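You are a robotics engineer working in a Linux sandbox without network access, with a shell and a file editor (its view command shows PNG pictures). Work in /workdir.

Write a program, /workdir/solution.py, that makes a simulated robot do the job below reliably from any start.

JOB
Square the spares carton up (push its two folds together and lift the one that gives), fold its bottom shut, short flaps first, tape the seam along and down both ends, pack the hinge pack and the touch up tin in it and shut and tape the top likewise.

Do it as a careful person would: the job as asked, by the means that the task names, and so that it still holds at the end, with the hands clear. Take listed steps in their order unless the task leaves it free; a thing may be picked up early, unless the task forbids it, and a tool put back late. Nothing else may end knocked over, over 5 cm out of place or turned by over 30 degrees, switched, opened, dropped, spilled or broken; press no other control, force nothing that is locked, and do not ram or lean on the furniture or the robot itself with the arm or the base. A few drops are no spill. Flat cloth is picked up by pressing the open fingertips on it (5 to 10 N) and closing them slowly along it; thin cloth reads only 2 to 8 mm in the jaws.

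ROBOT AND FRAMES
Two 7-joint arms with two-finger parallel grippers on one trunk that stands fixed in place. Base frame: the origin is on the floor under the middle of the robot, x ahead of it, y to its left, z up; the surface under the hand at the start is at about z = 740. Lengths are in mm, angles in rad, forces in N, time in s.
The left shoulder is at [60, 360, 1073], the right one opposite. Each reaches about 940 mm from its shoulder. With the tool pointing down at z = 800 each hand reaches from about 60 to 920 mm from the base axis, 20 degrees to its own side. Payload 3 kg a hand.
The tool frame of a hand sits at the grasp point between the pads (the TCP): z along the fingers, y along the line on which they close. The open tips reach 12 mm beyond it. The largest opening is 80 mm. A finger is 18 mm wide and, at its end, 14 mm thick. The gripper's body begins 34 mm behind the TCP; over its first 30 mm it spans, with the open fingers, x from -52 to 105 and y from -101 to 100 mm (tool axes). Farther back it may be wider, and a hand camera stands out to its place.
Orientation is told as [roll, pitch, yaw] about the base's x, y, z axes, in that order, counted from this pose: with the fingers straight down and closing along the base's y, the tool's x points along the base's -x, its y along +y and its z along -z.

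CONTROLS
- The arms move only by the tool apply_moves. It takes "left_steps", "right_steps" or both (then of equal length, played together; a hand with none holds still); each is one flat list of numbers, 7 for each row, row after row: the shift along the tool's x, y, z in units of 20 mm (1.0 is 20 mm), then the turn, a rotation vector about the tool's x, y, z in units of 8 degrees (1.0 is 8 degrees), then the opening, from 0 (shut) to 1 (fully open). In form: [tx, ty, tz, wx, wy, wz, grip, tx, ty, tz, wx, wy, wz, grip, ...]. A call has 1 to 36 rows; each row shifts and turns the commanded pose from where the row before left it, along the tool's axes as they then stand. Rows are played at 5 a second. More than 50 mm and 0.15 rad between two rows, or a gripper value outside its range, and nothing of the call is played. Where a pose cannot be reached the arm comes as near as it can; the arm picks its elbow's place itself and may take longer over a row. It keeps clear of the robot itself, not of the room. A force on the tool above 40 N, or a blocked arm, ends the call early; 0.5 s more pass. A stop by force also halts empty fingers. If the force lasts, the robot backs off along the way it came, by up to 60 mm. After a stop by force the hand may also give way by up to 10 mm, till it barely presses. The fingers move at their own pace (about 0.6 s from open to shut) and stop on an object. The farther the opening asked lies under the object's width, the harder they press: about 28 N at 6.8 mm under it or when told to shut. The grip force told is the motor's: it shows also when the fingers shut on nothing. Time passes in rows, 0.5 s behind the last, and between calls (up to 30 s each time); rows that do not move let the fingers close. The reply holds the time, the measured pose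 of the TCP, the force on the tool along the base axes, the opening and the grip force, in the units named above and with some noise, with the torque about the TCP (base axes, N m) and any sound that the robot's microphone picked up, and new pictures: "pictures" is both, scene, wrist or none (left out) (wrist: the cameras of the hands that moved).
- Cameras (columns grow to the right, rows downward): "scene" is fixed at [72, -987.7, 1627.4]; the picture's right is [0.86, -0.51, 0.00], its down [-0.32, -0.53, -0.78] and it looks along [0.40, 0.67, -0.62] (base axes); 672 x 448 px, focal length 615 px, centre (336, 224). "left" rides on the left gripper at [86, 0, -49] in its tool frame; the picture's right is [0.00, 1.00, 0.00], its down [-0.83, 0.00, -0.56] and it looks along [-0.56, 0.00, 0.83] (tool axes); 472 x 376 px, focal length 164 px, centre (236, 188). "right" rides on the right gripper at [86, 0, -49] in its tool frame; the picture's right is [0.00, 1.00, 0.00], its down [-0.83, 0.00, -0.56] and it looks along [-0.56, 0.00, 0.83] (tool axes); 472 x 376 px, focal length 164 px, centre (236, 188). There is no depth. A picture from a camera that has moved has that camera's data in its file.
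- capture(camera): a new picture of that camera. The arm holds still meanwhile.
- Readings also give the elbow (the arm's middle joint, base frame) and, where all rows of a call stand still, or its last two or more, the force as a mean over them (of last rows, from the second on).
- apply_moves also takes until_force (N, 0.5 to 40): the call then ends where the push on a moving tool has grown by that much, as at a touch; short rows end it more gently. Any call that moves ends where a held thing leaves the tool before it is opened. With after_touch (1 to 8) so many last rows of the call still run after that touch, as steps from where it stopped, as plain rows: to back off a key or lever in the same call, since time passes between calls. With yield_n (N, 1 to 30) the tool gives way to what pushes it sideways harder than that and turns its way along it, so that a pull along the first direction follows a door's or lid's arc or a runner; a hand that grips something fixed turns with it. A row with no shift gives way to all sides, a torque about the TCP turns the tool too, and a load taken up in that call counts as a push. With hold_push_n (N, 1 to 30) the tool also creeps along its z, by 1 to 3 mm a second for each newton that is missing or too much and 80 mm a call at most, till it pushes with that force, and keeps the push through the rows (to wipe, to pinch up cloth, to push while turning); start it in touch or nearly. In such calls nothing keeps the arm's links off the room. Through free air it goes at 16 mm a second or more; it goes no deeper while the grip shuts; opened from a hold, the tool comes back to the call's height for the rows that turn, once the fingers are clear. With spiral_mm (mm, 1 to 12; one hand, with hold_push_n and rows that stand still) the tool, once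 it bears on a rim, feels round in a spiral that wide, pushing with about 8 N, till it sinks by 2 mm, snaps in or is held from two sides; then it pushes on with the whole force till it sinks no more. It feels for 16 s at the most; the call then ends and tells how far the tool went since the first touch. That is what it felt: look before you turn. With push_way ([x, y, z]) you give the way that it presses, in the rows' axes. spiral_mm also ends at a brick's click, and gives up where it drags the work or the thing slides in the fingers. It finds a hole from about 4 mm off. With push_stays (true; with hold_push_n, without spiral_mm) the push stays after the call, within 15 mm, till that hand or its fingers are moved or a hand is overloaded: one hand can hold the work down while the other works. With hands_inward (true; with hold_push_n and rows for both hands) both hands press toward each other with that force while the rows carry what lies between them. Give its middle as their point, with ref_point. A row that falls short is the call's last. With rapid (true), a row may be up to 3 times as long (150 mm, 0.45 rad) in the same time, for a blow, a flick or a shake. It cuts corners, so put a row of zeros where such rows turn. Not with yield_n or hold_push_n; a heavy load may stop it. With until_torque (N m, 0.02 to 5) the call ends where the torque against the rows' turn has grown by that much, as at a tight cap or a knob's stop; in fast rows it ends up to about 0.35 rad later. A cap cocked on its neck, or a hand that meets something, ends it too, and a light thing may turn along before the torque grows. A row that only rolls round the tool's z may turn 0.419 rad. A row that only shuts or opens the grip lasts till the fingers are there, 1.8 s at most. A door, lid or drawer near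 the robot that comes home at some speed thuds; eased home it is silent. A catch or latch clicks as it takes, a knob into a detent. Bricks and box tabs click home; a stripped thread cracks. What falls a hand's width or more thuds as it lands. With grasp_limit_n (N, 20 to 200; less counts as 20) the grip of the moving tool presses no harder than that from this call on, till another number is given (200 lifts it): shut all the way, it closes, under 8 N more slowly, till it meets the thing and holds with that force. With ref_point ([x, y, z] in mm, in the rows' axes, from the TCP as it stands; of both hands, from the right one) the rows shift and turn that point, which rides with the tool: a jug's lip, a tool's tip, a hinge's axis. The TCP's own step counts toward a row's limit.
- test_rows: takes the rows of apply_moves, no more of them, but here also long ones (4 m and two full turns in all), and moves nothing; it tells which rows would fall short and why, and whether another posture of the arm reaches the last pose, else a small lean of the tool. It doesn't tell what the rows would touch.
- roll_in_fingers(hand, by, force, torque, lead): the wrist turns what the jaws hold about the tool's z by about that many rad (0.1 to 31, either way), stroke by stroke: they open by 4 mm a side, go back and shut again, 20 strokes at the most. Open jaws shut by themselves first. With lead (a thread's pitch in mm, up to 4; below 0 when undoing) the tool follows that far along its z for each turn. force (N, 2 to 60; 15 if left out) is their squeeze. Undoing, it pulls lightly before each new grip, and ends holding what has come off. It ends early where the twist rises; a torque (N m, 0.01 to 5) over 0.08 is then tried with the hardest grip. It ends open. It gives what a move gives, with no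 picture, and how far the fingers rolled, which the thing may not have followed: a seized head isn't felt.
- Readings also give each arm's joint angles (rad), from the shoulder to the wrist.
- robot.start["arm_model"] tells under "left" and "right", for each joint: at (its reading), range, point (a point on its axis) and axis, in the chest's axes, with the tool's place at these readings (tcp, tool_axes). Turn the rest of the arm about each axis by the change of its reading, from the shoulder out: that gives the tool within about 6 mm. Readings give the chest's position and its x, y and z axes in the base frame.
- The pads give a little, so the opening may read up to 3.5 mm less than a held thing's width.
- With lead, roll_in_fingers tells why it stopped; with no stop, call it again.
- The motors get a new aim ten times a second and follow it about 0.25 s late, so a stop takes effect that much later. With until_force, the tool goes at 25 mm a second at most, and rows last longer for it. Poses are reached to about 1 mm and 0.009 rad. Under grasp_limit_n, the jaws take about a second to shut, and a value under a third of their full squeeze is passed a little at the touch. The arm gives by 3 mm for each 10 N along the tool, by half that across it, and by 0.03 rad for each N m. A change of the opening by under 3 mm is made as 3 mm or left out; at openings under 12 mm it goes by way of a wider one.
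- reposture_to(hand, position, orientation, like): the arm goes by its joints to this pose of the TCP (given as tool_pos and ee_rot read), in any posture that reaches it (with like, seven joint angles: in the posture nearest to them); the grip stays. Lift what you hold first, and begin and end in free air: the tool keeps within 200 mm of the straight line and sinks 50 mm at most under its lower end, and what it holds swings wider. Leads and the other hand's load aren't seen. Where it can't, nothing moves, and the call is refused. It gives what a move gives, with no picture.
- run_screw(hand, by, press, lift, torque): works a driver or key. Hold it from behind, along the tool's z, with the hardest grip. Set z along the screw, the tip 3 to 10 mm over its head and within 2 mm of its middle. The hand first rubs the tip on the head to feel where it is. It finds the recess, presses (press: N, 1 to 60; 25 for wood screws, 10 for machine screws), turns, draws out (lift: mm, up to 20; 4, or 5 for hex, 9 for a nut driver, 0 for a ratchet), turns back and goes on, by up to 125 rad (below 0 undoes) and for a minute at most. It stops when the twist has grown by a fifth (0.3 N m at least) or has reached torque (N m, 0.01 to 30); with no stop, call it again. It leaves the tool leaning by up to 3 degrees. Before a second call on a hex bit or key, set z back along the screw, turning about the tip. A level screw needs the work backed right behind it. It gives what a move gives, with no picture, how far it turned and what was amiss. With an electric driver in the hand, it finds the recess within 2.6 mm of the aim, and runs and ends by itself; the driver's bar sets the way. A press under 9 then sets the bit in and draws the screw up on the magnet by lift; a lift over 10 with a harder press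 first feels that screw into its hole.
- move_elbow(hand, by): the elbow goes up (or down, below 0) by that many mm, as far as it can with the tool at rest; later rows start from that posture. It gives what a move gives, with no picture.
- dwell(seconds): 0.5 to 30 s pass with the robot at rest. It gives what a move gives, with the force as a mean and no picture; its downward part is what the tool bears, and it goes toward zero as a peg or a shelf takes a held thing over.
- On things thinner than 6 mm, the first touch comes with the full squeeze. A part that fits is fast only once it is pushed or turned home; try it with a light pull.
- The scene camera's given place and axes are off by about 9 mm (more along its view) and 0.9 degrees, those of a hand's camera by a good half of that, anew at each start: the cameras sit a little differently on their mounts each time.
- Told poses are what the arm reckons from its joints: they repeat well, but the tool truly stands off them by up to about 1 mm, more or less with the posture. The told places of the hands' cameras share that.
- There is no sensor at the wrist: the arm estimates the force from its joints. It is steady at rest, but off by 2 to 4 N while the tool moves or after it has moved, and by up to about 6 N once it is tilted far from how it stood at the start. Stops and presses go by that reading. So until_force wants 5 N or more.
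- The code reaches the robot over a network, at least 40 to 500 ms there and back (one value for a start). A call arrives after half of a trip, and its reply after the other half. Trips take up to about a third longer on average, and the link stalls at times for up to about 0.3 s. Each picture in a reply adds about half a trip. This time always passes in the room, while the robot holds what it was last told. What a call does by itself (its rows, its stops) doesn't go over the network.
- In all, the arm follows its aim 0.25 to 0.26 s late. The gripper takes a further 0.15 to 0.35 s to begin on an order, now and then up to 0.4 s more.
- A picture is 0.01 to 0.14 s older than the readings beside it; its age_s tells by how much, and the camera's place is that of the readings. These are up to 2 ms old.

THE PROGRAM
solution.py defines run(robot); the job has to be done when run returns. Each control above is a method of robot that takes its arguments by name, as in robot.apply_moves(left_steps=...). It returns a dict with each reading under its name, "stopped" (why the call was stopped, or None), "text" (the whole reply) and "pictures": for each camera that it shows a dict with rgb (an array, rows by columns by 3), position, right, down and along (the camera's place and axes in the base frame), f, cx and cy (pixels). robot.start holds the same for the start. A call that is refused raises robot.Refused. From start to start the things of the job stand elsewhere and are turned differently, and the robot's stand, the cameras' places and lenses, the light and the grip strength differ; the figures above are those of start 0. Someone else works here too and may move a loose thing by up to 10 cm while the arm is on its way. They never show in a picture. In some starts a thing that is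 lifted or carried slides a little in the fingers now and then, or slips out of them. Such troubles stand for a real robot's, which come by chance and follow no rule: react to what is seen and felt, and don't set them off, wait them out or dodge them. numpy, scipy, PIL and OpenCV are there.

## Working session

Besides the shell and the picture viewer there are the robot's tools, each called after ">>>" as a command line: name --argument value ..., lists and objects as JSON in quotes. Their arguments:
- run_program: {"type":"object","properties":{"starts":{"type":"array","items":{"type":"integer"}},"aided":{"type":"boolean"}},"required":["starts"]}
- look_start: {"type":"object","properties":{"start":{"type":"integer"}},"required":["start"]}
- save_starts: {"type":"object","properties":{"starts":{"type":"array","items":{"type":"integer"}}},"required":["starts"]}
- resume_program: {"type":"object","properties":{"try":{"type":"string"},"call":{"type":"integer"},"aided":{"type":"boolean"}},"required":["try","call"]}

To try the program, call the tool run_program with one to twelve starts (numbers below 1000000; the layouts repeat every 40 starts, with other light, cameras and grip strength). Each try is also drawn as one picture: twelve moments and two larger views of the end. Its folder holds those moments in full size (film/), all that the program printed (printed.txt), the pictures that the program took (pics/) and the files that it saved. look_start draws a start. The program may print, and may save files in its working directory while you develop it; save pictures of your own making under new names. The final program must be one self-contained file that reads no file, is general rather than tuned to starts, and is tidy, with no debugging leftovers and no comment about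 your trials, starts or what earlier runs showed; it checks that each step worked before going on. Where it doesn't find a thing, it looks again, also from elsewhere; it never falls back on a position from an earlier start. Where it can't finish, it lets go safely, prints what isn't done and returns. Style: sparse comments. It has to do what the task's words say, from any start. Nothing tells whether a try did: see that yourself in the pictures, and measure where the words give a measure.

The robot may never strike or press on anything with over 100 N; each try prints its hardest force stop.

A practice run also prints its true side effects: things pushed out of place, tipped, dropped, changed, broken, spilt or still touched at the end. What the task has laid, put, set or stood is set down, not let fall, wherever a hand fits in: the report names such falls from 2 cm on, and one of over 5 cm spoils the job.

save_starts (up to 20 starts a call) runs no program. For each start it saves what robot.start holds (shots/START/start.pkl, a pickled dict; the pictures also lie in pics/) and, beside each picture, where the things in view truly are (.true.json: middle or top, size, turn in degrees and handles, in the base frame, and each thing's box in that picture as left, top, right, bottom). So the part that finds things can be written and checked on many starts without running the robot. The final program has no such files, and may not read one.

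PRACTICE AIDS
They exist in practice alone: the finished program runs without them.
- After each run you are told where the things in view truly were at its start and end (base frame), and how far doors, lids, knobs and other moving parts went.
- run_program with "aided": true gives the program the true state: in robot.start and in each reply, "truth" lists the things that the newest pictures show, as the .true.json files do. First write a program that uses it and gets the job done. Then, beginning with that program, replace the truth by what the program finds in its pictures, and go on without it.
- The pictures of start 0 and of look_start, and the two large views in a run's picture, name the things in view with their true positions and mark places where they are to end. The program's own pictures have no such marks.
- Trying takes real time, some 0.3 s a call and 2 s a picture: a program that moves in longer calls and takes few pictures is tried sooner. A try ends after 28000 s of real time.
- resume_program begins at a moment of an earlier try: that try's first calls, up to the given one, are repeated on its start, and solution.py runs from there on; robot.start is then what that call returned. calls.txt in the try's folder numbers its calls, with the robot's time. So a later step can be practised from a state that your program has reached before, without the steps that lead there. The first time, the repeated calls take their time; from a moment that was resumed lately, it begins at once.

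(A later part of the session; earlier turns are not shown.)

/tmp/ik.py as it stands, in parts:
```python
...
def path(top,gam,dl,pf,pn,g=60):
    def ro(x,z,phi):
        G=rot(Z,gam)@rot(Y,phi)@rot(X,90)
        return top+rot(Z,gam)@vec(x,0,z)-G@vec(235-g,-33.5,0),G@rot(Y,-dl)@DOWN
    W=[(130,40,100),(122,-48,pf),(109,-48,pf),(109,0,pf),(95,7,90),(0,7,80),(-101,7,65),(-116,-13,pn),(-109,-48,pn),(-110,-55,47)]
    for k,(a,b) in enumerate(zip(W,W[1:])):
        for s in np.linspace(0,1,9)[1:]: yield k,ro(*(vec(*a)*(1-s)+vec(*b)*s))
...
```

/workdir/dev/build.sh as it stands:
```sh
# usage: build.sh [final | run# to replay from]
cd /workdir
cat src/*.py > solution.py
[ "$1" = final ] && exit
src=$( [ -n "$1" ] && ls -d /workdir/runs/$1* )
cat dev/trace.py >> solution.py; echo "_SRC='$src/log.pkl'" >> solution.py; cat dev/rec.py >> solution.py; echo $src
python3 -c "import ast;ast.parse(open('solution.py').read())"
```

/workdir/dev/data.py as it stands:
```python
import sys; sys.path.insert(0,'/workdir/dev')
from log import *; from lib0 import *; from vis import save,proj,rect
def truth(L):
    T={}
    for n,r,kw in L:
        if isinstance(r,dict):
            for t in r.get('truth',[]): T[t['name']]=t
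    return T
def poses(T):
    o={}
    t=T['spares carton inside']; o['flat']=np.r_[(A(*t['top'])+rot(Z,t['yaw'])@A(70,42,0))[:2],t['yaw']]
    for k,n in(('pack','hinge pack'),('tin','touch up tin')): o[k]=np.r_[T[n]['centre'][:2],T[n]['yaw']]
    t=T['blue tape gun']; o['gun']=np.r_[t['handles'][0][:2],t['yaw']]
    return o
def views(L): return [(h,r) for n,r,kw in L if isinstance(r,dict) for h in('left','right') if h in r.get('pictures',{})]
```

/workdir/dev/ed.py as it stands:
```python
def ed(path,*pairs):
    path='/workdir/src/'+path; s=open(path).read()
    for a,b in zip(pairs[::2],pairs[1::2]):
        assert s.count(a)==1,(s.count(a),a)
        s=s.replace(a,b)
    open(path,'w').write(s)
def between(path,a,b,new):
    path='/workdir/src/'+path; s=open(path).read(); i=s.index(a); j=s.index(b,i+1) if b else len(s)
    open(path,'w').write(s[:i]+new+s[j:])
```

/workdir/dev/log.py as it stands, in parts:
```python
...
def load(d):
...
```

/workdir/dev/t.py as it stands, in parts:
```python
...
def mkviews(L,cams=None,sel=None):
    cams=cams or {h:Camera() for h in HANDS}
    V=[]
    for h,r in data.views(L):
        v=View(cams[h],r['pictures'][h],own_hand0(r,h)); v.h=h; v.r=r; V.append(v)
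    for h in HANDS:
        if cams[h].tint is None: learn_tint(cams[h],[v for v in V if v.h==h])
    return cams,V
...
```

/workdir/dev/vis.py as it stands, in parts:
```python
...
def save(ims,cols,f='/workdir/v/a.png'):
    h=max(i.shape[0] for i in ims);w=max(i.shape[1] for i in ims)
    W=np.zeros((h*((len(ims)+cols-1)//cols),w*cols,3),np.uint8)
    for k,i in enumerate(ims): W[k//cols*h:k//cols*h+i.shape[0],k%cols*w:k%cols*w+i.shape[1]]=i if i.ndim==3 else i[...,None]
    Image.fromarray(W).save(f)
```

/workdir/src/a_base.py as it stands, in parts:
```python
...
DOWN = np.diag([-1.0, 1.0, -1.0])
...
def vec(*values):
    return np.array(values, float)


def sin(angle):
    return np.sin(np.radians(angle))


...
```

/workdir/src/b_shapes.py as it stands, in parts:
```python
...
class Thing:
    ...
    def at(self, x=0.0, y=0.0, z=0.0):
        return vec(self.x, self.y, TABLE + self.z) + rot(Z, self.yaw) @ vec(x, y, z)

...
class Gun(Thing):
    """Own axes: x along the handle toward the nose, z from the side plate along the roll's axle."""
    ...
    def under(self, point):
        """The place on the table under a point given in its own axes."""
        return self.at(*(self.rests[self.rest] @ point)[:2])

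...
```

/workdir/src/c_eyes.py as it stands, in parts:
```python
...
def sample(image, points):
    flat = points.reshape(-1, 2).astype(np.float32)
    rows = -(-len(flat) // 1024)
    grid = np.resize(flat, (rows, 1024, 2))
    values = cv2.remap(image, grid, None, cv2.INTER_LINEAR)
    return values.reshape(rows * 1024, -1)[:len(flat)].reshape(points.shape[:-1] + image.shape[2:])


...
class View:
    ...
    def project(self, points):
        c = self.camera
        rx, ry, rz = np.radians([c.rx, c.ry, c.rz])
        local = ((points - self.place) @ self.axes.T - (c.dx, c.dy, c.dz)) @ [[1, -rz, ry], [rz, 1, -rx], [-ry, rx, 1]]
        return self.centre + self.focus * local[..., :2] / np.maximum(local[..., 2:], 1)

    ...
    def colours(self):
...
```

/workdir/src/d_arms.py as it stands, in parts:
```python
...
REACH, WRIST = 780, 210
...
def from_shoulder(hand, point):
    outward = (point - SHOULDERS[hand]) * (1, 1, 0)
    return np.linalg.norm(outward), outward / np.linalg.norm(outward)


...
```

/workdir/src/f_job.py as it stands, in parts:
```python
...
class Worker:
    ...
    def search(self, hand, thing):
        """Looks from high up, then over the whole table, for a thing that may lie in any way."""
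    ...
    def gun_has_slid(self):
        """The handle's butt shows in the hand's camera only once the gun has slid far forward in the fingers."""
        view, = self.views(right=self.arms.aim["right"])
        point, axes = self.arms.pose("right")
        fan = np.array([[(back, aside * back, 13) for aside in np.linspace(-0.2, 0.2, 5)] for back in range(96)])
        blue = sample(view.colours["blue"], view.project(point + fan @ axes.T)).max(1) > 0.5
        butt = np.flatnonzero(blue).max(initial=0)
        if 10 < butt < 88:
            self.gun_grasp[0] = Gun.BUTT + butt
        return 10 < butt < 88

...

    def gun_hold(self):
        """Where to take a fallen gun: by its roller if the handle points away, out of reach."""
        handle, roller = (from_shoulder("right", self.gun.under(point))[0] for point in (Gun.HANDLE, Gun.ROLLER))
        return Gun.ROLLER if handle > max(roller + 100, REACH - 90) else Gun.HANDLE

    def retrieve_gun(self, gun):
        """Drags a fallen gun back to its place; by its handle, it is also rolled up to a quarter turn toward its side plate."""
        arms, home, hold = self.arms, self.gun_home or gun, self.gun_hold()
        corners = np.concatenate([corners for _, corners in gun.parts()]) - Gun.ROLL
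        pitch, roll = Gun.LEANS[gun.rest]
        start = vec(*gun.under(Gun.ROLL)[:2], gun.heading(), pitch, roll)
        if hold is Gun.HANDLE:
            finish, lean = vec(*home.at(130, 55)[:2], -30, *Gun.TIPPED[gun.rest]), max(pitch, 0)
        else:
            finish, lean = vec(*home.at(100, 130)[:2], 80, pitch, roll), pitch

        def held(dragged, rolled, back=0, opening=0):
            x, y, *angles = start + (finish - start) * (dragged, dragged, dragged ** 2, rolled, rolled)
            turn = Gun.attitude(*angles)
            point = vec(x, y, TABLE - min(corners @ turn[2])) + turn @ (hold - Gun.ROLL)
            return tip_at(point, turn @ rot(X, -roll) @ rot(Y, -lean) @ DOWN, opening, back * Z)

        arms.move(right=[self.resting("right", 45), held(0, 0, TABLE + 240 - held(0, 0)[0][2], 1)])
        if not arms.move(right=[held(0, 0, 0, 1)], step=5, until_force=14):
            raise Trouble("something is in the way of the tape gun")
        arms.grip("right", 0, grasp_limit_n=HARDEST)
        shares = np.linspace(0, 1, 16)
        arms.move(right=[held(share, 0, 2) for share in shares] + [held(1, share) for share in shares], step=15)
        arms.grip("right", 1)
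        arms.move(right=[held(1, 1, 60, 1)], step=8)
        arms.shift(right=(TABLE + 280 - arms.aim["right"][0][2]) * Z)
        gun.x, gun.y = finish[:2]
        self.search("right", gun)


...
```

```bash
cd /workdir; cat dev/t.py | head -40; cat dev/log.py; python3 - <<'E'
exec(open('/workdir/dev/t.py').read())
from PIL import Image
L=load('/workdir/runs/066_start28')
ims=[]
for k in (86,99,104):
    r=L[k][1]; ims.append(r['pictures']['right']['rgb'])
L=load('/workdir/runs/065_start10')
for k in (109,115):
    r=L[k][1]; ims.append(r['pictures']['right']['rgb'])
L=load('/workdir/runs/065_start15'); ims.append(L[190][1]['pictures']['right']['rgb'])
Image.fromarray(np.vstack([np.hstack(ims[:3]),np.hstack(ims[3:])])).save('/workdir/v/m.png')
E
```

```text
import sys,glob,time; sys.path.insert(0,'/workdir/dev')
from data import dirs,load,truth,poses,save
import data
for f in sorted(glob.glob('/workdir/src/*.py')): exec(compile(open(f).read(),f,'exec'))
np.set_printoptions(precision=2,suppress=True,linewidth=200)
def own_hand0(r,h):
    p=vec(*r[h+'_tool_pos']); R=Rotation.from_euler('xyz',r[h+'_ee_rot']).as_matrix()@DOWN; w=r[h+'_gripper_width']/2
    P=[np.r_[block((-13,13),(s*(w-6),s*(w+19)),(16,)),block((-15,15),(s*(w+8),s*(w+55)),(-34,))] for s in(1,-1)]+[block((-30,26),(-101,101),(-31,-80))]
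    return [q@R.T+p for q in P]
def mkviews(L,cams=None,sel=None):
    cams=cams or {h:Camera() for h in HANDS}
    V=[]
    for h,r in data.views(L):
        v=View(cams[h],r['pictures'][h],own_hand0(r,h)); v.h=h; v.r=r; V.append(v)
    for h in HANDS:
        if cams[h].tint is None: learn_tint(cams[h],[v for v in V if v.h==h])
    return cams,V
def draw(v,things,sc=2,crop=None,col=None):
    im=v.rgb.astype(np.uint8) if col is None else np.repeat((v.colours[col]*255).astype(np.uint8)[...,None],3,2)
    im=(im*(.6+.4*v.clear[...,None])).astype(np.uint8)
    im=cv2.resize(im,None,fx=sc,fy=sc,interpolation=cv2.INTER_CUBIC); allp=[]
    for t in things:
        S=t.solids(); P=v.project(np.concatenate([c for _,c in S])); i,j,s,n,c=v.outline(S); allp.append(P)
        for p in P[i]*(1-s)+P[j]*s: cv2.circle(im,tuple(np.round(((p+.5)*sc-.5)*16).astype(int).tolist()),12,(255,0,255),-1,cv2.LINE_AA,4)
    if crop:
        P=np.concatenate(allp); c=((P.min(0)+P.max(0))/2*sc); im=cv2.getRectSubPix(im,crop,(float(round(c[0]))+.5,float(round(c[1]))+.5))
    return im[::-1,::-1].copy()
import pickle
def sees(d):
    o=[]
    with open(d+'/see.pkl','rb') as f:
        while True:
            try: o.append(pickle.load(f))
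            except EOFError: return o
def seeviews(L,s):
    r=L[s['n']][1]; V=[]
    for h,cv in zip([h for h in HANDS if h in r['pictures']],s['cams']):
        c=Camera(); vars(c).update(cv); V.append(View(c,r['pictures'][h],own_hand0(r,h)))
    return V
import pickle,glob,sys
def dirs(n): return sorted(glob.glob(f'/workdir/runs/{int(n):03d}_*'))
def load(d):
    if not isinstance(d,str): d=dirs(d)[0]
    L=[]
    with open(d+'/log.pkl','rb') as f:
        while True:
            try: L.append(pickle.load(f))
            except EOFError: break
    return L
```

View /workdir/v/m.png

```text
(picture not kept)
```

```bash
cd /workdir && cat > dev/slid.py <<'E'
exec(open('/workdir/dev/t.py').read())
for d in sorted(g for a in sys.argv[1:] for g in glob.glob(f'/workdir/runs/{a}*')):
    txt=open(d+'/out.txt').read(); ks=re.findall(r'#(\d+) gun_has_slid.*?in\[(\S+) ',txt)
    if not ks: continue
    L=load(d); cams,_=mkviews(L[:6])
    for k,tx in ks:
        r=L[int(k)][1]
        if 'right' not in r['pictures']: continue
        v=View(cams['right'],r['pictures']['right'],[]); p=vec(*r['right_tool_pos']); R=Rotation.from_euler('xyz',r['right_ee_rot']).as_matrix()@DOWN
        fan=np.array([[(b,a*b,13) for a in np.linspace(-.2,.2,5)] for b in range(96)]); px=v.project(p+fan@R.T)
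        blue=sample(v.colours['blue'],px).max(1)>.5
        old=np.flatnonzero(blue).max(initial=0); new=np.argmax(np.cumsum(blue-.7))
        print(d[-11:],k,'true',int(tx)+59,'old',old,'new',new,''.join('#' if b else '.' for b in blue) if old!=new or not blue[:old].all() else '')
E
python3 dev/slid.py 065 066
```

```text
065_start10 109 true 57 old 56 new 56 
065_start10 110 true 57 old 56 new 56 
065_start10 115 true 55 old 53 new 53 
065_start15 98 true 57 old 56 new 56 
065_start15 99 true 57 old 56 new 56 
065_start15 104 true 57 old 57 new 57 
065_start15 162 true 117 old 95 new 95 
065_start15 190 true 116 old 95 new 95 
065_start15 226 true 115 old 95 new 95 
065_start15 231 true 116 old 95 new 95 
065_start15 356 true 89 old 90 new 90 
065_start15 384 true 71 old 70 new 70 
065_start15 389 true 67 old 67 new 67 
065_start15 432 true 117 old 95 new 95 
065_start15 467 true 116 old 95 new 95 
065_start15 472 true 116 old 95 new 95 
065_start21 104 true 33 old 31 new 31 
065_start21 105 true 33 old 31 new 31 
065_start21 110 true 33 old 32 new 32 
/065_start3 88 true 35 old 42 new 42 
/065_start3 133 true 35 old 41 new 41 
/065_start3 138 true 36 old 41 new 41 
/065_start3 308 true 115 old 95 new 95 
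/065_start3 343 true 115 old 95 new 95 
/065_start3 348 true 115 old 95 new 95 
065_start30 103 true 78 old 74 new 74 
065_start30 104 true 78 old 74 new 74 
065_start30 109 true 76 old 72 new 72 
065_start30 182 true 118 old 95 new 95 
065_start30 217 true 117 old 95 new 95 
065_start30 222 true 117 old 95 new 95 
065_start30 335 true 33 old 38 new 38 
065_start30 336 true 33 old 38 new 38 
065_start30 341 true 33 old 38 new 38 
065_start30 373 true 118 old 95 new 95 
065_start30 408 true 116 old 95 new 95 
065_start30 413 true 116 old 95 new 95 
065_start40 103 true 34 old 30 new 30 
065_start40 104 true 34 old 29 new 29 
065_start40 109 true 34 old 27 new 27 
066_start12 178 true 119 old 95 new 95 
066_start12 206 true 119 old 95 new 95 
066_start12 241 true 119 old 95 new 95 
066_start12 246 true 119 old 95 new 95 
066_start28 86 true 52 old 95 new 52 #####################################################..........................................#
066_start28 99 true 47 old 95 new 46 ###############################################.....##.........................................#
066_start28 104 true 44 old 46 new 46 
066_start32 140 true 118 old 95 new 95 
066_start32 168 true 117 old 95 new 95 
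066_start32 203 true 116 old 95 new 95 
066_start32 208 true 117 old 95 new 95 
066_start40 106 true 68 old 68 new 68 
066_start40 107 true 68 old 68 new 68 
066_start40 112 true 68 old 66 new 66 
066_start40 132 true 119 old 95 new 95 
066_start40 171 true 115 old 95 new 95 
066_start40 176 true 114 old 95 new 95 
```

```bash
cd /workdir && python3 - <<'E'
exec(open('dev/ed.py').read())
ed('f_job.py','butt = np.flatnonzero(blue).max(initial=0)','butt = np.argmax(np.cumsum(blue - 0.6))')
E
awk '/STEP retrieve_gun face . 609/{p=1} p' runs/066_start21/out.txt | cut -c1-200 | head -16; python3 - <<'E'
from PIL import Image
import glob
ims=[]
for s,k in ((21,-3),(21,-1),(7,-1),(10,-1)):
    f=sorted(glob.glob(f'/workdir/runs/066_start{s}/film/*.png'))[k]; im=Image.open(f); print(f); ims.append(im)
w,h=ims[0].size
M=Image.new('RGB',(2*w,2*h))
for i,im in enumerate(ims): M.paste(im,((i%2)*w,(i//2)*h))
M.save('/workdir/v/m.png')
E
```

```text
STEP retrieve_gun face [ 609.1 -310.    88.2]
#130 retrieve_gun:928 t371 R[610 -293 980] F[-1 -0 -2] bbf=51 btf=1 fbf=51 lbf=87 ltf=1 lw=90 rbf=87 
#131 retrieve_gun:929 t378 R[610 -282 801] F[2 -1 -0] bbf=51 btf=1 fbf=51 lbf=87 ltf=1 lw=90 rbf=87 
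#132 retrieve_gun:929 t381 R[611 -278 762] F[-1 1 -2] bbf=51 btf=1 fbf=51 lbf=87 ltf=1 lw=90 rbf=87 
#133 retrieve_gun:931 t382 R[611 -278 762] F[-1 0 -2] w21.9 bbf=51 btf=1 fbf=51 lbf=87 ltf=1 lw=90 rbf=87 in[30 -0 -1] p-21 d0 
#134 retrieve_gun:933 t390 R[598 -193 847] F[-4 1 -6] w21.9 bbf=51 btf=1 fbf=51 lbf=87 ltf=1 lw=90 rbf=87 in[30 -0 -2] p-21 d0 
#135 retrieve_gun:933 t392 R[602 -210 862] F[-5 -0 -6] w21.9 bbf=51 btf=1 fbf=51 lbf=87 ltf=1 lw=90 rbf=87 in[30 -1 -1] p-21 d0 
#136 retrieve_gun:934 t393 R[601 -210 861] F[-2 -2 -0] bbf=51 btf=1 fbf=51 lbf=87 ltf=1 lw=90 rbf=87 
#137 retrieve_gun:935 t395 R[572 -262 864] F[-3 1 -1] bbf=51 btf=1 fbf=51 lbf=87 ltf=1 lw=90 rbf=87 
#138 retrieve_gun:936 t397 R[572 -261 1020] F[-2 -2 -3] bbf=51 btf=1 fbf=51 lbf=87 ltf=1 lw=90 rbf=87 
#139 search:780 t401 L[560 321 1060] F[-2 2 0] R[559 -279 1060] F[1 -0 -3] bbf=51 btf=1 fbf=51 lbf=87 ltf=1 lw=90 rbf=87 
#140 search:781 t403 R[670 -250 1010] F[-1 0 -1] bbf=51 btf=1 fbf=51 lbf=87 ltf=1 lw=90 rbf=87 
#141 search:781 t406 R[670 -251 1010] F[-0 -0 0] bbf=51 btf=1 fbf=51 lbf=87 ltf=1 lw=90 rbf=87 
   SEE tape gun q0.31 [ 669.7 -249.6   88.2] {} err [225.7  -1.6  -2.8]
#142 look_round:725 t418 L[560 419 1079] F[-1 1 1] R[559 -419 1080] F[1 0 -5] bbf=51 fbf=51 lbf=87 lw=90 rbf=87 
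#143 look_round:725 t421 L[520 180 1050] F[-0 1 1] R[519 -180 1051] F[1 -1 -4] bbf=51 btf=1 fbf=51 lbf=87 ltf=1 lw=90 rbf=87 
/workdir/runs/066_start21/film/09_313s.png
/workdir/runs/066_start21/film/11_494s.png
/workdir/runs/066_start7/film/11_426s.png
/workdir/runs/066_start10/film/11_620s.png
```

View /workdir/v/m.png

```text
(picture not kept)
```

```bash
cd /workdir && python3 - <<'E'
exec(open('dev/ed.py').read())
between('f_job.py','    def gun_hold','    def retrieve_gun','''    def gun_hold(self):
        """Where to take a fallen gun: by its roller if the handle points away, out of reach."""
        handle, roller = (from_shoulder("right", self.gun.under(point))[0] for point in (Gun.HANDLE, Gun.ROLLER))
        reach = REACH + WRIST * sin(min(0, Gun.LEANS[self.gun.rest][0]))
        return Gun.ROLLER if handle > max(roller + 60, reach) else Gun.HANDLE

''')
ed('f_job.py','''        if hold is Gun.HANDLE:
            finish, lean = vec(*home.at(130, 55)[:2], -30, *Gun.TIPPED[gun.rest]), max(pitch, 0)
        else:
            finish, lean = vec(*home.at(100, 130)[:2], 80, pitch, roll), pitch
''','''        if hold is Gun.HANDLE:
            finish, lean = vec(bench[0] + 125, bench[1] - 320, -30, *Gun.TIPPED[gun.rest]), max(pitch, 0)
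        else:
            finish, lean = vec(bench[0], bench[1] - 320, 90, pitch, roll), pitch
''','''        arms, home, hold = self.arms, self.gun_home or gun, self.gun_hold()
''','''        arms, bench, hold = self.arms, self.site.bench, self.gun_hold()
''')
E
grep -n "def gun_lies_ready" -A5 src/f_job.py; python3 - <<'E'
import re,glob,pickle,sys
sys.path.insert(0,'/workdir/dev')
seen={}
for d in sorted(glob.glob('/workdir/runs/0[56]*')):
    try: t=open(d+'/out.txt').read()
    except: continue
    s=int(d.split('start')[1])%40
    m=re.search(r'SEE tape gun q\S+ \[([^\]]*)\]',t); b=re.search(r'bench[^\n]*',t)
    if m and s not in seen: seen[s]=(m[1],b[0][:60] if b else '')
for s in sorted(seen): print(s,seen[s])
E
```

```text
206:    def gun_lies_ready(self):
207-        gun, home = self.gun, self.gun_home or self.gun
208-        astray = np.linalg.norm(gun.at(*Gun.ROLL) - home.at(*Gun.ROLL))
209-        return gun.rest == "base" and astray < 90 and abs(wrap(gun.yaw - home.yaw)) < 75
210-
211-    def gun_hold(self):
0 (' 605.5 -539.8   -9.4', '')
1 (' 693.8 -447.8    9.7', '')
2 (' 633.6 -371.1   15.6', '')
3 (' 647.7 -398.4    0.9', '')
4 (' 621.3 -506.4    8.1', '')
5 (' 597.1 -471.7   -2.6', '')
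6 (' 618.2 -339.4   -4.7', '')
7 (' 644.8 -540.5   36.4', '')
8 (' 565.5 -466.3    8.8', '')
9 (' 669.7 -469.9   24.5', '')
10 (' 642.4 -540.9   10.6', '')
11 (' 589.9 -535.7   18.2', '')
12 (' 608.5 -500.7   25.1', '')
13 (' 569.2 -479.9   10.4', '')
14 (' 647.8 -588.3    8.1', '')
15 (' 618.2 -577.3    9.7', '')
16 (' 679.6 -446.8   25.4', '')
17 (' 727.5 -538.4    4.3', '')
18 (' 588.9 -444.1    8. ', '')
19 (' 667.4 -555.1    5.6', '')
20 (' 565.3 -515.5   -8.8', '')
21 (' 552.2 -327.1   10.5', '')
22 (' 601.3 -446.1   -0.3', '')
23 (' 654.3 -403.1   -0.8', '')
24 (' 571.7 -528.5   10.4', '')
25 (' 648.7 -586.4    3.1', '')
26 (' 596.  -476.4   10.2', '')
27 (' 601.9 -446.4    6.8', '')
28 (' 569.5 -377.2   10. ', '')
29 (' 618.6 -478.3   10.3', '')
30 (' 637.9 -615.9    7.7', '')
31 (' 570.6 -579.     9.9', '')
32 (' 618.3 -369.8   -0.5', '')
33 (' 580.9 -439.8   -0.5', '')
34 (' 620.5 -568.7    7.2', '')
35 (' 609.9 -556.3    7.6', '')
37 (' 596.2 -411.7   21.7', '')
```

```bash
cd /workdir && python3 - <<'E'
exec(open('dev/ed.py').read())
ed('f_job.py','''            finish, lean = vec(bench[0] + 125, bench[1] - 320, -30, *Gun.TIPPED[gun.rest]), max(pitch, 0)
''','''            finish, lean = vec(max(home[0], bench[0] + 115), home[1], -30, *Gun.TIPPED[gun.rest]), max(pitch, 0)
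''','''        arms, bench, hold = self.arms, self.site.bench, self.gun_hold()
''','''        arms, hold = self.arms, self.gun_hold()
        bench, home = self.site.bench, (self.gun_home or gun).at(130, 55)
''')
E
sh dev/build.sh && N=2 python3 dev/mock.py; cat dev/sum.py; cat dev/trace.py | head -70
```

```text
049_start15 289 {'views': 711, 'pick': 711, 'set_aside': 706, 'turn_seam_ahead': 712} The carton is packed, and shut and taped at both ends.
365 Stopped, as the step 'retrieve gun' does not work. Still to do: shut a
197 Stopped, as the step 'retrieve gun' does not work. Still to do: shut a
import sys,glob,re,numpy as np,collections
for d in sorted(glob.glob(f'/workdir/runs/{sys.argv[1]}*')):
    try: T=open(d+'/out.txt').read().split('\n')
    except Exception: print(d,'no out'); continue
    Q=collections.defaultdict(list); E=collections.defaultdict(list); notes=[]; last=''; F=(0,''); lays=0
    for l in T:
        if l.startswith('#'):
            last=' '.join(l.split()[:3]); lays+=' lay:' in l
            for m in re.findall(r'F\[(.*?)\]',l):
                F=max(F,(round(np.linalg.norm([float(x) for x in m.split()])),' '.join(l.split()[:2])))
            if 'thud' in l or 'out of reach' in l or ('left the tool' in l and 'fold_long' not in l): notes.append(last+' '+re.sub(r'.*?(heard|stopped|out of reach)',r'\1',l)[:60])
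        elif 'SEE' in l:
            m=re.match(r'\s*SEE .*?(\w+) q([\d.]+)',l); Q[m[1]].append(float(m[2]))
            e=re.search(r'err \[(.*)\]',l)
            if e and float(m[2])>=.5: E[m[1]].append(max(abs(float(x)) for x in e[1].split()[:2]))
        elif l and not l.startswith((' ','Traceback')): notes.append(last.split(' ')[0]+' '+l[:110])
    print(d.split('/')[-1],last,f'lay{lays} F{F}',' '.join(f'{k} q{min(v):.2f} e{max(E[k] or [0]):.1f}' for k,v in Q.items()))
    for n in notes:
        if 'is packed' not in n: print('     ',n)

# ---- development only: tracing
import sys as _sys, pickle as _pk
np.set_printoptions(precision=1,suppress=True,linewidth=250)
_S=dict(n=0,T={},arms=None)
def _f(v): return '['+' '.join(f'{x:.0f}' for x in v)+']'
def _who():
    f=_sys._getframe(2); o=[]
    while f:
        if f.f_code.co_name not in("look_from","views","<listcomp>","move",'_move','shift','grip','opposed','_locate','f','apply_moves','<lambda>'): return f'{f.f_code.co_name}:{f.f_lineno}'
        f=f.f_back
def _T(r): return {t['name'].replace('spares carton ','').replace('spares carton','front wall'):t for t in r.get('truth',[])}
class _Tr:
    def __init__(s,r): s._r=r; s.start=r.start; s.Refused=r.Refused
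    def __getattr__(s,name):
        def f(**kw):
            assert _S['n']<700,'too many calls'
            r=getattr(s._r,name)(**kw); _S['n']+=1; T=_S['T']=_T(r)
            o=f"#{_S['n']} {_who()} t{r.get('clock',0):.0f}"
            for h in HANDS:
                if h+'_tool_pos' in r and (h+'_steps' in kw or name!='apply_moves' or np.linalg.norm(r[h+'_wrist_force'])>7):
                    o+=f" {h[0].upper()}{_f(r[h+'_tool_pos'])} F{_f(r[h+'_wrist_force'])}"+(f" w{r[h+'_gripper_width']}" if r[h+'_grasp_force']>3 else '')
            o+=' '+' '.join(''.join(w[0] for w in k.split())+f"={t['now']:.0f}" for k,t in sorted(T.items()) if 'now' in t and abs(t['now'])>=1 and k.split()[-1] in('flap','wall') and k not in('back wall','right wall'))
            for h,nm in(('right','blue tape gun'),('left','hinge pack'),('left','touch up tin')):
                g=T.get(nm)
                if g and r.get(h+'_grasp_force',0)>3 and r[h+'_gripper_width']>15:
                    p=vec(*r[h+'_tool_pos']); G=Rotation.from_euler('xyz',r[h+'_ee_rot']).as_matrix(); c=vec(*g['centre']); q=vec(*g.get('handles',[c])[0])
                    if np.linalg.norm(q-p)<90:
                        o+=' in'+_f(G.T@(p-q)); c=G.T@(c-q)
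                        o+=' p%.0f d%.0f'%(np.degrees(np.arctan2(c[1],c[0]))-10.6,-np.degrees(np.arctan2(c[2],c[0]))) if h=='right' else f" t{g.get('tilt')}"
            odd=[l for l in r['text'].split('\n') if not l.startswith(('clock','left_','right_','chest','stops so far','left joints allow','right joints allow'))]
            print(o,' | '.join(odd).replace('the force on the tool changed by as much as was asked; the commanded pose now lies on the row\'s line, as far along as the tool got','touch')[:200])
            return r
        return f
def _true(thing):
    T=_S['T']
    if thing.name=='spares carton':
        for a,b in(('front wall','back wall'),('left wall','right wall')):
            if a in T and b in T:
                p,q=vec(*T[a]['centre']),vec(*T[b]['centre']); y=T.get('front wall',{}).get('yaw',np.nan)
                return np.r_[(p+q)[:2]/2,y]
        return
    t=T.get({'tape gun':'blue tape gun'}.get(thing.name,thing.name))
    if t: return np.r_[(t['handles'][0] if 'handles' in t else t['centre'])[:2],t['yaw']]
_locate0=locate
def _locate(thing,views,guesses=(),**others):
    before=dict(vars(thing)); q=_locate0(thing,views,guesses,**others); t=_true(thing); p=vec(thing.x,thing.y,thing.yaw)
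    print(f"   SEE {thing.name} q{q:.2f} {p}",{k:round(getattr(thing,k)) for k in others},'' if t is None else f'err {wrap(p-t,vec(9999,9999,min(90,thing.period)))}')
    with open('see.pkl','ab') as f: _pk.dump(dict(n=_S['n'],before=before,after=dict(vars(thing)),q=q,guesses=guesses,others=others,cams=[dict(vars(v.camera)) for v in views],who=_who()),f)
    return q
locate=_locate
_run0=run
def run(robot): _run0(_Tr(robot))
```

>>> run_program --starts '[201,202,203,204,205,206,207,208,209,211,212,213]' --aided true

```text
start 201: the program ran to its end; ended at 819 s after 324 calls; force stops 1, the hardest at 54 N; side effects: none; picture: runs/067_start201/film.png
truly, at the start (base frame, mm): spares carton middle [651.0, -21.0, 742.0], turned -89.0 degrees; hinge pack middle [796.0, 145.0, 760.0], turned 98.0 degrees; spares carton inside top [609.0, -22.0, 813.0], turned -89.0 degrees; touch up tin middle [677.0, 226.0, 769.0], turned -126.0 degrees; circuit breaker middle [685.0, 475.0, 778.0], turned -90.0 degrees; spares carton back wall middle [654.0, -161.0, 751.0], turned to 178.0 degrees (shut 90.0, open 0.0); spares carton back bottom flap middle [570.0, -163.0, 751.0], turned to 0.0 degrees (shut 90.0, open 0.0); spares carton right wall middle [654.0, -191.0, 744.0], turned to 2.0 degrees (shut 90.0, open 0.0); spares carton right bottom flap middle [574.0, -193.0, 744.0], turned to -0.0 degrees (shut 90.0, open 0.0); circuit breaker middle [685.0, 525.0, 778.0], turned -90.0 degrees; spares carton back top flap middle [737.0, -159.0, 751.0], turned to 0.0 degrees (shut 90.0, open 0.0); spares carton right top flap middle [734.0, -190.0, 744.0], turned to -0.0 degrees (shut 90.0, open 0.0); thumb screw middle [585.0, 560.0, 758.0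], turned -90.0 degrees; spares carton front bottom flap middle [567.0, -23.0, 742.0], turned to 0.0 degrees (shut 90.0, open 0.0); fault current switch middle [685.0, 590.0, 778.0], turned -90.0 degrees; circuit breaker middle [815.0, 490.0, 778.0], turned -90.0 degrees
truly, at the end (base frame, mm): spares carton middle [594.0, 37.0, 790.0], turned 0.0 degrees; spares carton back top flap middle [593.0, -71.0, 838.0], turned to 90.3 degrees (shut 90.0, open 0.0); spares carton front top flap middle [593.0, 2.0, 838.0], turned to 90.3 degrees (shut 90.0, open 0.0); spares carton left top flap middle [527.0, -34.0, 834.0], turned to 90.0 degrees (shut 90.0, open 0.0); spares carton right top flap middle [660.0, -35.0, 834.0], turned to 90.0 degrees (shut 90.0, open 0.0); spares carton back wall middle [593.0, -106.0, 790.0], turned to 90.2 degrees (shut 90.0, open 0.0); spares carton left wall middle [492.0, -34.0, 790.0], turned to 89.8 degrees (shut 90.0, open 0.0); spares carton right wall middle [695.0, -35.0, 790.0], turned to 89.8 degrees (shut 90.0, open 0.0); blue tape gun middle [807.0, -418.0, 769.0], turned 10.0 degrees; spares carton leaflet middle [982.0, -100.0, 873.0], turned -87.0 degrees
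truly, parts that move: spares carton back wall turns from 90 (shut) to 0 (open) degrees: 178 at the start, 75 to 178 on the way, 90.2 at the end; spares carton back bottom flap turns from 90 (shut) to 0 (open) degrees: 0 at the start, -0.6 to 90.3 on the way, 90 at the end; spares carton right wall turns from 90 (shut) to 0 (open) degrees: 2 at the start, 2 to 105 on the way, 89.8 at the end; spares carton right bottom flap turns from 90 (shut) to 0 (open) degrees: -0 at the start, -0 to 93.2 on the way, 89.7 at the end; spares carton back top flap turns from 90 (shut) to 0 (open) degrees: 0 at the start, -66.6 to 90.3 on the way, 90.3 at the end; spares carton right top flap turns from 90 (shut) to 0 (open) degrees: -0 at the start, -0 to 94.1 on the way, 90 at the end; spares carton front bottom flap turns from 90 (shut) to 0 (open) degrees: 0 at the start, 0 to 90.3 on the way, 90 at the end; spares carton left bottom flap turns from 90 (shut) to 0 (open) degrees: 0 at the start, 0 to 92.8 on the way, 89.7 at the end

start 202: the program ran to its end; ended at 587 s after 225 calls; force stops 0; side effects: none; picture: runs/067_start202/film.png
truly, at the start (base frame, mm): spares carton middle [646.0, -11.0, 742.0], turned -95.0 degrees; hinge pack middle [657.0, 222.0, 760.0], turned -174.0 degrees; spares carton inside top [604.0, -7.0, 813.0], turned -95.0 degrees; touch up tin middle [865.0, 252.0, 769.0], turned -124.0 degrees; spares carton back wall middle [634.0, -150.0, 751.0], turned to 178.0 degrees (shut 90.0, open 0.0); spares carton back bottom flap middle [550.0, -143.0, 751.0], turned to 0.0 degrees (shut 90.0, open 0.0); spares carton back top flap middle [717.0, -157.0, 751.0], turned to 0.0 degrees (shut 90.0, open 0.0); blue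 tape gun middle [720.0, -330.0, 769.0], turned 15.0 degrees; circuit breaker middle [685.0, 475.0, 778.0], turned -90.0 degrees; spares carton front bottom flap middle [563.0, -3.0, 742.0], turned to 0.0 degrees (shut 90.0, open 0.0); spares carton left wall middle [649.0, 19.0, 748.0], turned to 2.0 degrees (shut 90.0, open 0.0); spares carton left bottom flap middle [569.0, 26.0, 748.0], turned to 0.0 degrees (shut 90.0, open 0.0); spares carton front top flap middle [730.0, -18.0, 742.0], turned to 0.0 degrees (shut 90.0, open 0.0); circuit breaker middle [685.0, 525.0, 778.0], turned -90.0 degrees; spares carton left top flap middle [728.0, 12.0, 748.0], turned to 0.0 degrees (shut 90.0, open 0.0); thumb screw middle [585.0, 560.0, 758.0], turned -90.0 degrees
truly, at the end (base frame, mm): spares carton middle [589.0, -92.0, 859.0], turned -2.0 degrees; hinge pack middle [740.0, 340.0, 760.0], turned -90.0 degrees; touch up tin middle [831.0, 251.0, 769.0], turned -144.0 degrees; spares carton front bottom flap middle [590.0, -64.0, 929.0], turned to 51.5 degrees (shut 90.0, open 0.0); spares carton back bottom flap middle [594.0, 24.0, 929.0], turned to 51.5 degrees (shut 90.0, open 0.0); spares carton right bottom flap middle [658.0, -22.0, 905.0], turned to 87.2 degrees (shut 90.0, open 0.0); spares carton left bottom flap middle [526.0, -18.0, 905.0], turned to 87.2 degrees (shut 90.0, open 0.0); spares carton back wall middle [595.0, 52.0, 859.0], turned to 90.5 degrees (shut 90.0, open 0.0); spares carton left wall middle [490.0, -17.0, 859.0], turned to 89.5 degrees (shut 90.0, open 0.0); spares carton front top flap middle [589.0, -91.0, 775.0], turned to 1.3 degrees (shut 90.0, open 0.0); spares carton back top flap middle [595.0, 52.0, 775.0], turned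 to -0.1 degrees (shut 90.0, open 0.0); spares carton left top flap middle [490.0, -17.0, 779.0], turned to 0.0 degrees (shut 90.0, open 0.0); blue tape gun middle [690.0, -337.0, 769.0], turned 15.0 degrees
truly, parts that move: spares carton back wall turns from 90 (shut) to 0 (open) degrees: 178 at the start, 80.4 to 178 on the way, 90.5 at the end; spares carton back bottom flap turns from 90 (shut) to 0 (open) degrees: 0 at the start, 0 to 90.3 on the way, 51.5 at the end; spares carton back top flap turns from 90 (shut) to 0 (open) degrees: 0 at the start, -6.2 to 0.8 on the way, -0.1 at the end; spares carton front bottom flap turns from 90 (shut) to 0 (open) degrees: 0 at the start, 0 to 90.3 on the way, 51.5 at the end; spares carton left wall turns from 90 (shut) to 0 (open) degrees: 2 at the start, 2 to 99.6 on the way, 89.5 at the end; spares carton left bottom flap turns from 90 (shut) to 0 (open) degrees: 0 at the start, 0 to 93.7 on the way, 87.2 at the end; spares carton front top flap turns from 90 (shut) to 0 (open) degrees: 0 at the start, -0.2 to 9 on the way, 1.3 at the end; spares carton left top flap turns from 90 (shut) to 0 (open) degrees: 0 at the start, 0 to 0 on the way, 0 at the end

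start 203: the program ran to its end; ended at 666 s after 287 calls; force stops 0; side effects: none; picture: runs/067_start203/film.png
truly, at the start (base frame, mm): hinge pack middle [571.0, 284.0, 760.0], turned 95.0 degrees; spares carton inside top [674.0, -40.0, 813.0], turned -125.0 degrees; touch up tin middle [755.0, 282.0, 769.0], turned 49.0 degrees; spares carton back bottom flap middle [559.0, -130.0, 751.0], turned to 0.0 degrees (shut 90.0, open 0.0); spares carton right bottom flap middle [544.0, -157.0, 744.0], turned to -0.0 degrees (shut 90.0, open 0.0); spares carton back wall middle [627.0, -178.0, 751.0], turned to 178.0 degrees (shut 90.0, open 0.0); spares carton right wall middle [609.0, -203.0, 744.0], turned to 2.0 degrees (shut 90.0, open 0.0); spares carton back top flap middle [695.0, -227.0, 751.0], turned to 0.0 degrees (shut 90.0, open 0.0); circuit breaker middle [635.0, 475.0, 778.0], turned -90.0 degrees; spares carton right top flap middle [675.0, -249.0, 744.0], turned to -0.0 degrees (shut 90.0, open 0.0); spares carton front bottom flap middle [640.0, -16.0, 742.0], turned to 0.0 degrees (shut 90.0, open 0.0); spares carton left bottom flap middle [661.0, 6.0, 748.0], turned to 0.0 degrees (shut 90.0, open 0.0); circuit breaker middle [635.0, 525.0, 778.0], turned -90.0 degrees; spares carton left wall middle [726.0, -40.0, 748.0], turned to 2.0 degrees (shut 90.0, open 0.0); circuit breaker middle [765.0, 490.0, 778.0], turned -90.0 degrees; spares carton front top flap middle [776.0, -113.0, 742.0], turned to 0.0 degrees (shut 90.0, open 0.0)
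truly, at the end (base frame, mm): spares carton middle [595.0, 33.0, 790.0], turned 0.0 degrees; spares carton back top flap middle [596.0, -75.0, 838.0], turned to 90.3 degrees (shut 90.0, open 0.0); spares carton front top flap middle [595.0, -3.0, 838.0], turned to 90.3 degrees (shut 90.0, open 0.0); spares carton left top flap middle [529.0, -39.0, 834.0], turned to 89.9 degrees (shut 90.0, open 0.0); spares carton right top flap middle [662.0, -38.0, 834.0], turned to 90.0 degrees (shut 90.0, open 0.0); spares carton back wall middle [596.0, -111.0, 790.0], turned to 90.2 degrees (shut 90.0, open 0.0); spares carton left wall middle [494.0, -40.0, 790.0], turned to 89.8 degrees (shut 90.0, open 0.0); spares carton right wall middle [698.0, -38.0, 790.0], turned to 89.8 degrees (shut 90.0, open 0.0); blue tape gun middle [739.0, -388.0, 769.0], turned 1.0 degrees
truly, parts that move: spares carton back bottom flap turns from 90 (shut) to 0 (open) degrees: 0 at the start, 0 to 90.3 on the way, 90 at the end; spares carton right bottom flap turns from 90 (shut) to 0 (open) degrees: -0 at the start, -0 to 93.9 on the way, 89.7 at the end; spares carton back wall turns from 90 (shut) to 0 (open) degrees: 178 at the start, 81.2 to 178 on the way, 90.2 at the end; spares carton right wall turns from 90 (shut) to 0 (open) degrees: 2 at the start, 2 to 98.8 on the way, 89.8 at the end; spares carton back top flap turns from 90 (shut) to 0 (open) degrees: 0 at the start, -65.9 to 90.3 on the way, 90.3 at the end; spares carton right top flap turns from 90 (shut) to 0 (open) degrees: -0 at the start, -0.6 to 93.2 on the way, 90 at the end; spares carton front bottom flap turns from 90 (shut) to 0 (open) degrees: 0 at the start, 0 to 90.3 on the way, 90 at the end; spares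 carton left bottom flap turns from 90 (shut) to 0 (open) degrees: 0 at the start, 0 to 93.2 on the way, 89.7 at the end

start 204: the program ran to its end; ended at 754 s after 293 calls; force stops 0; side effects: none; picture: runs/067_start204/film.png
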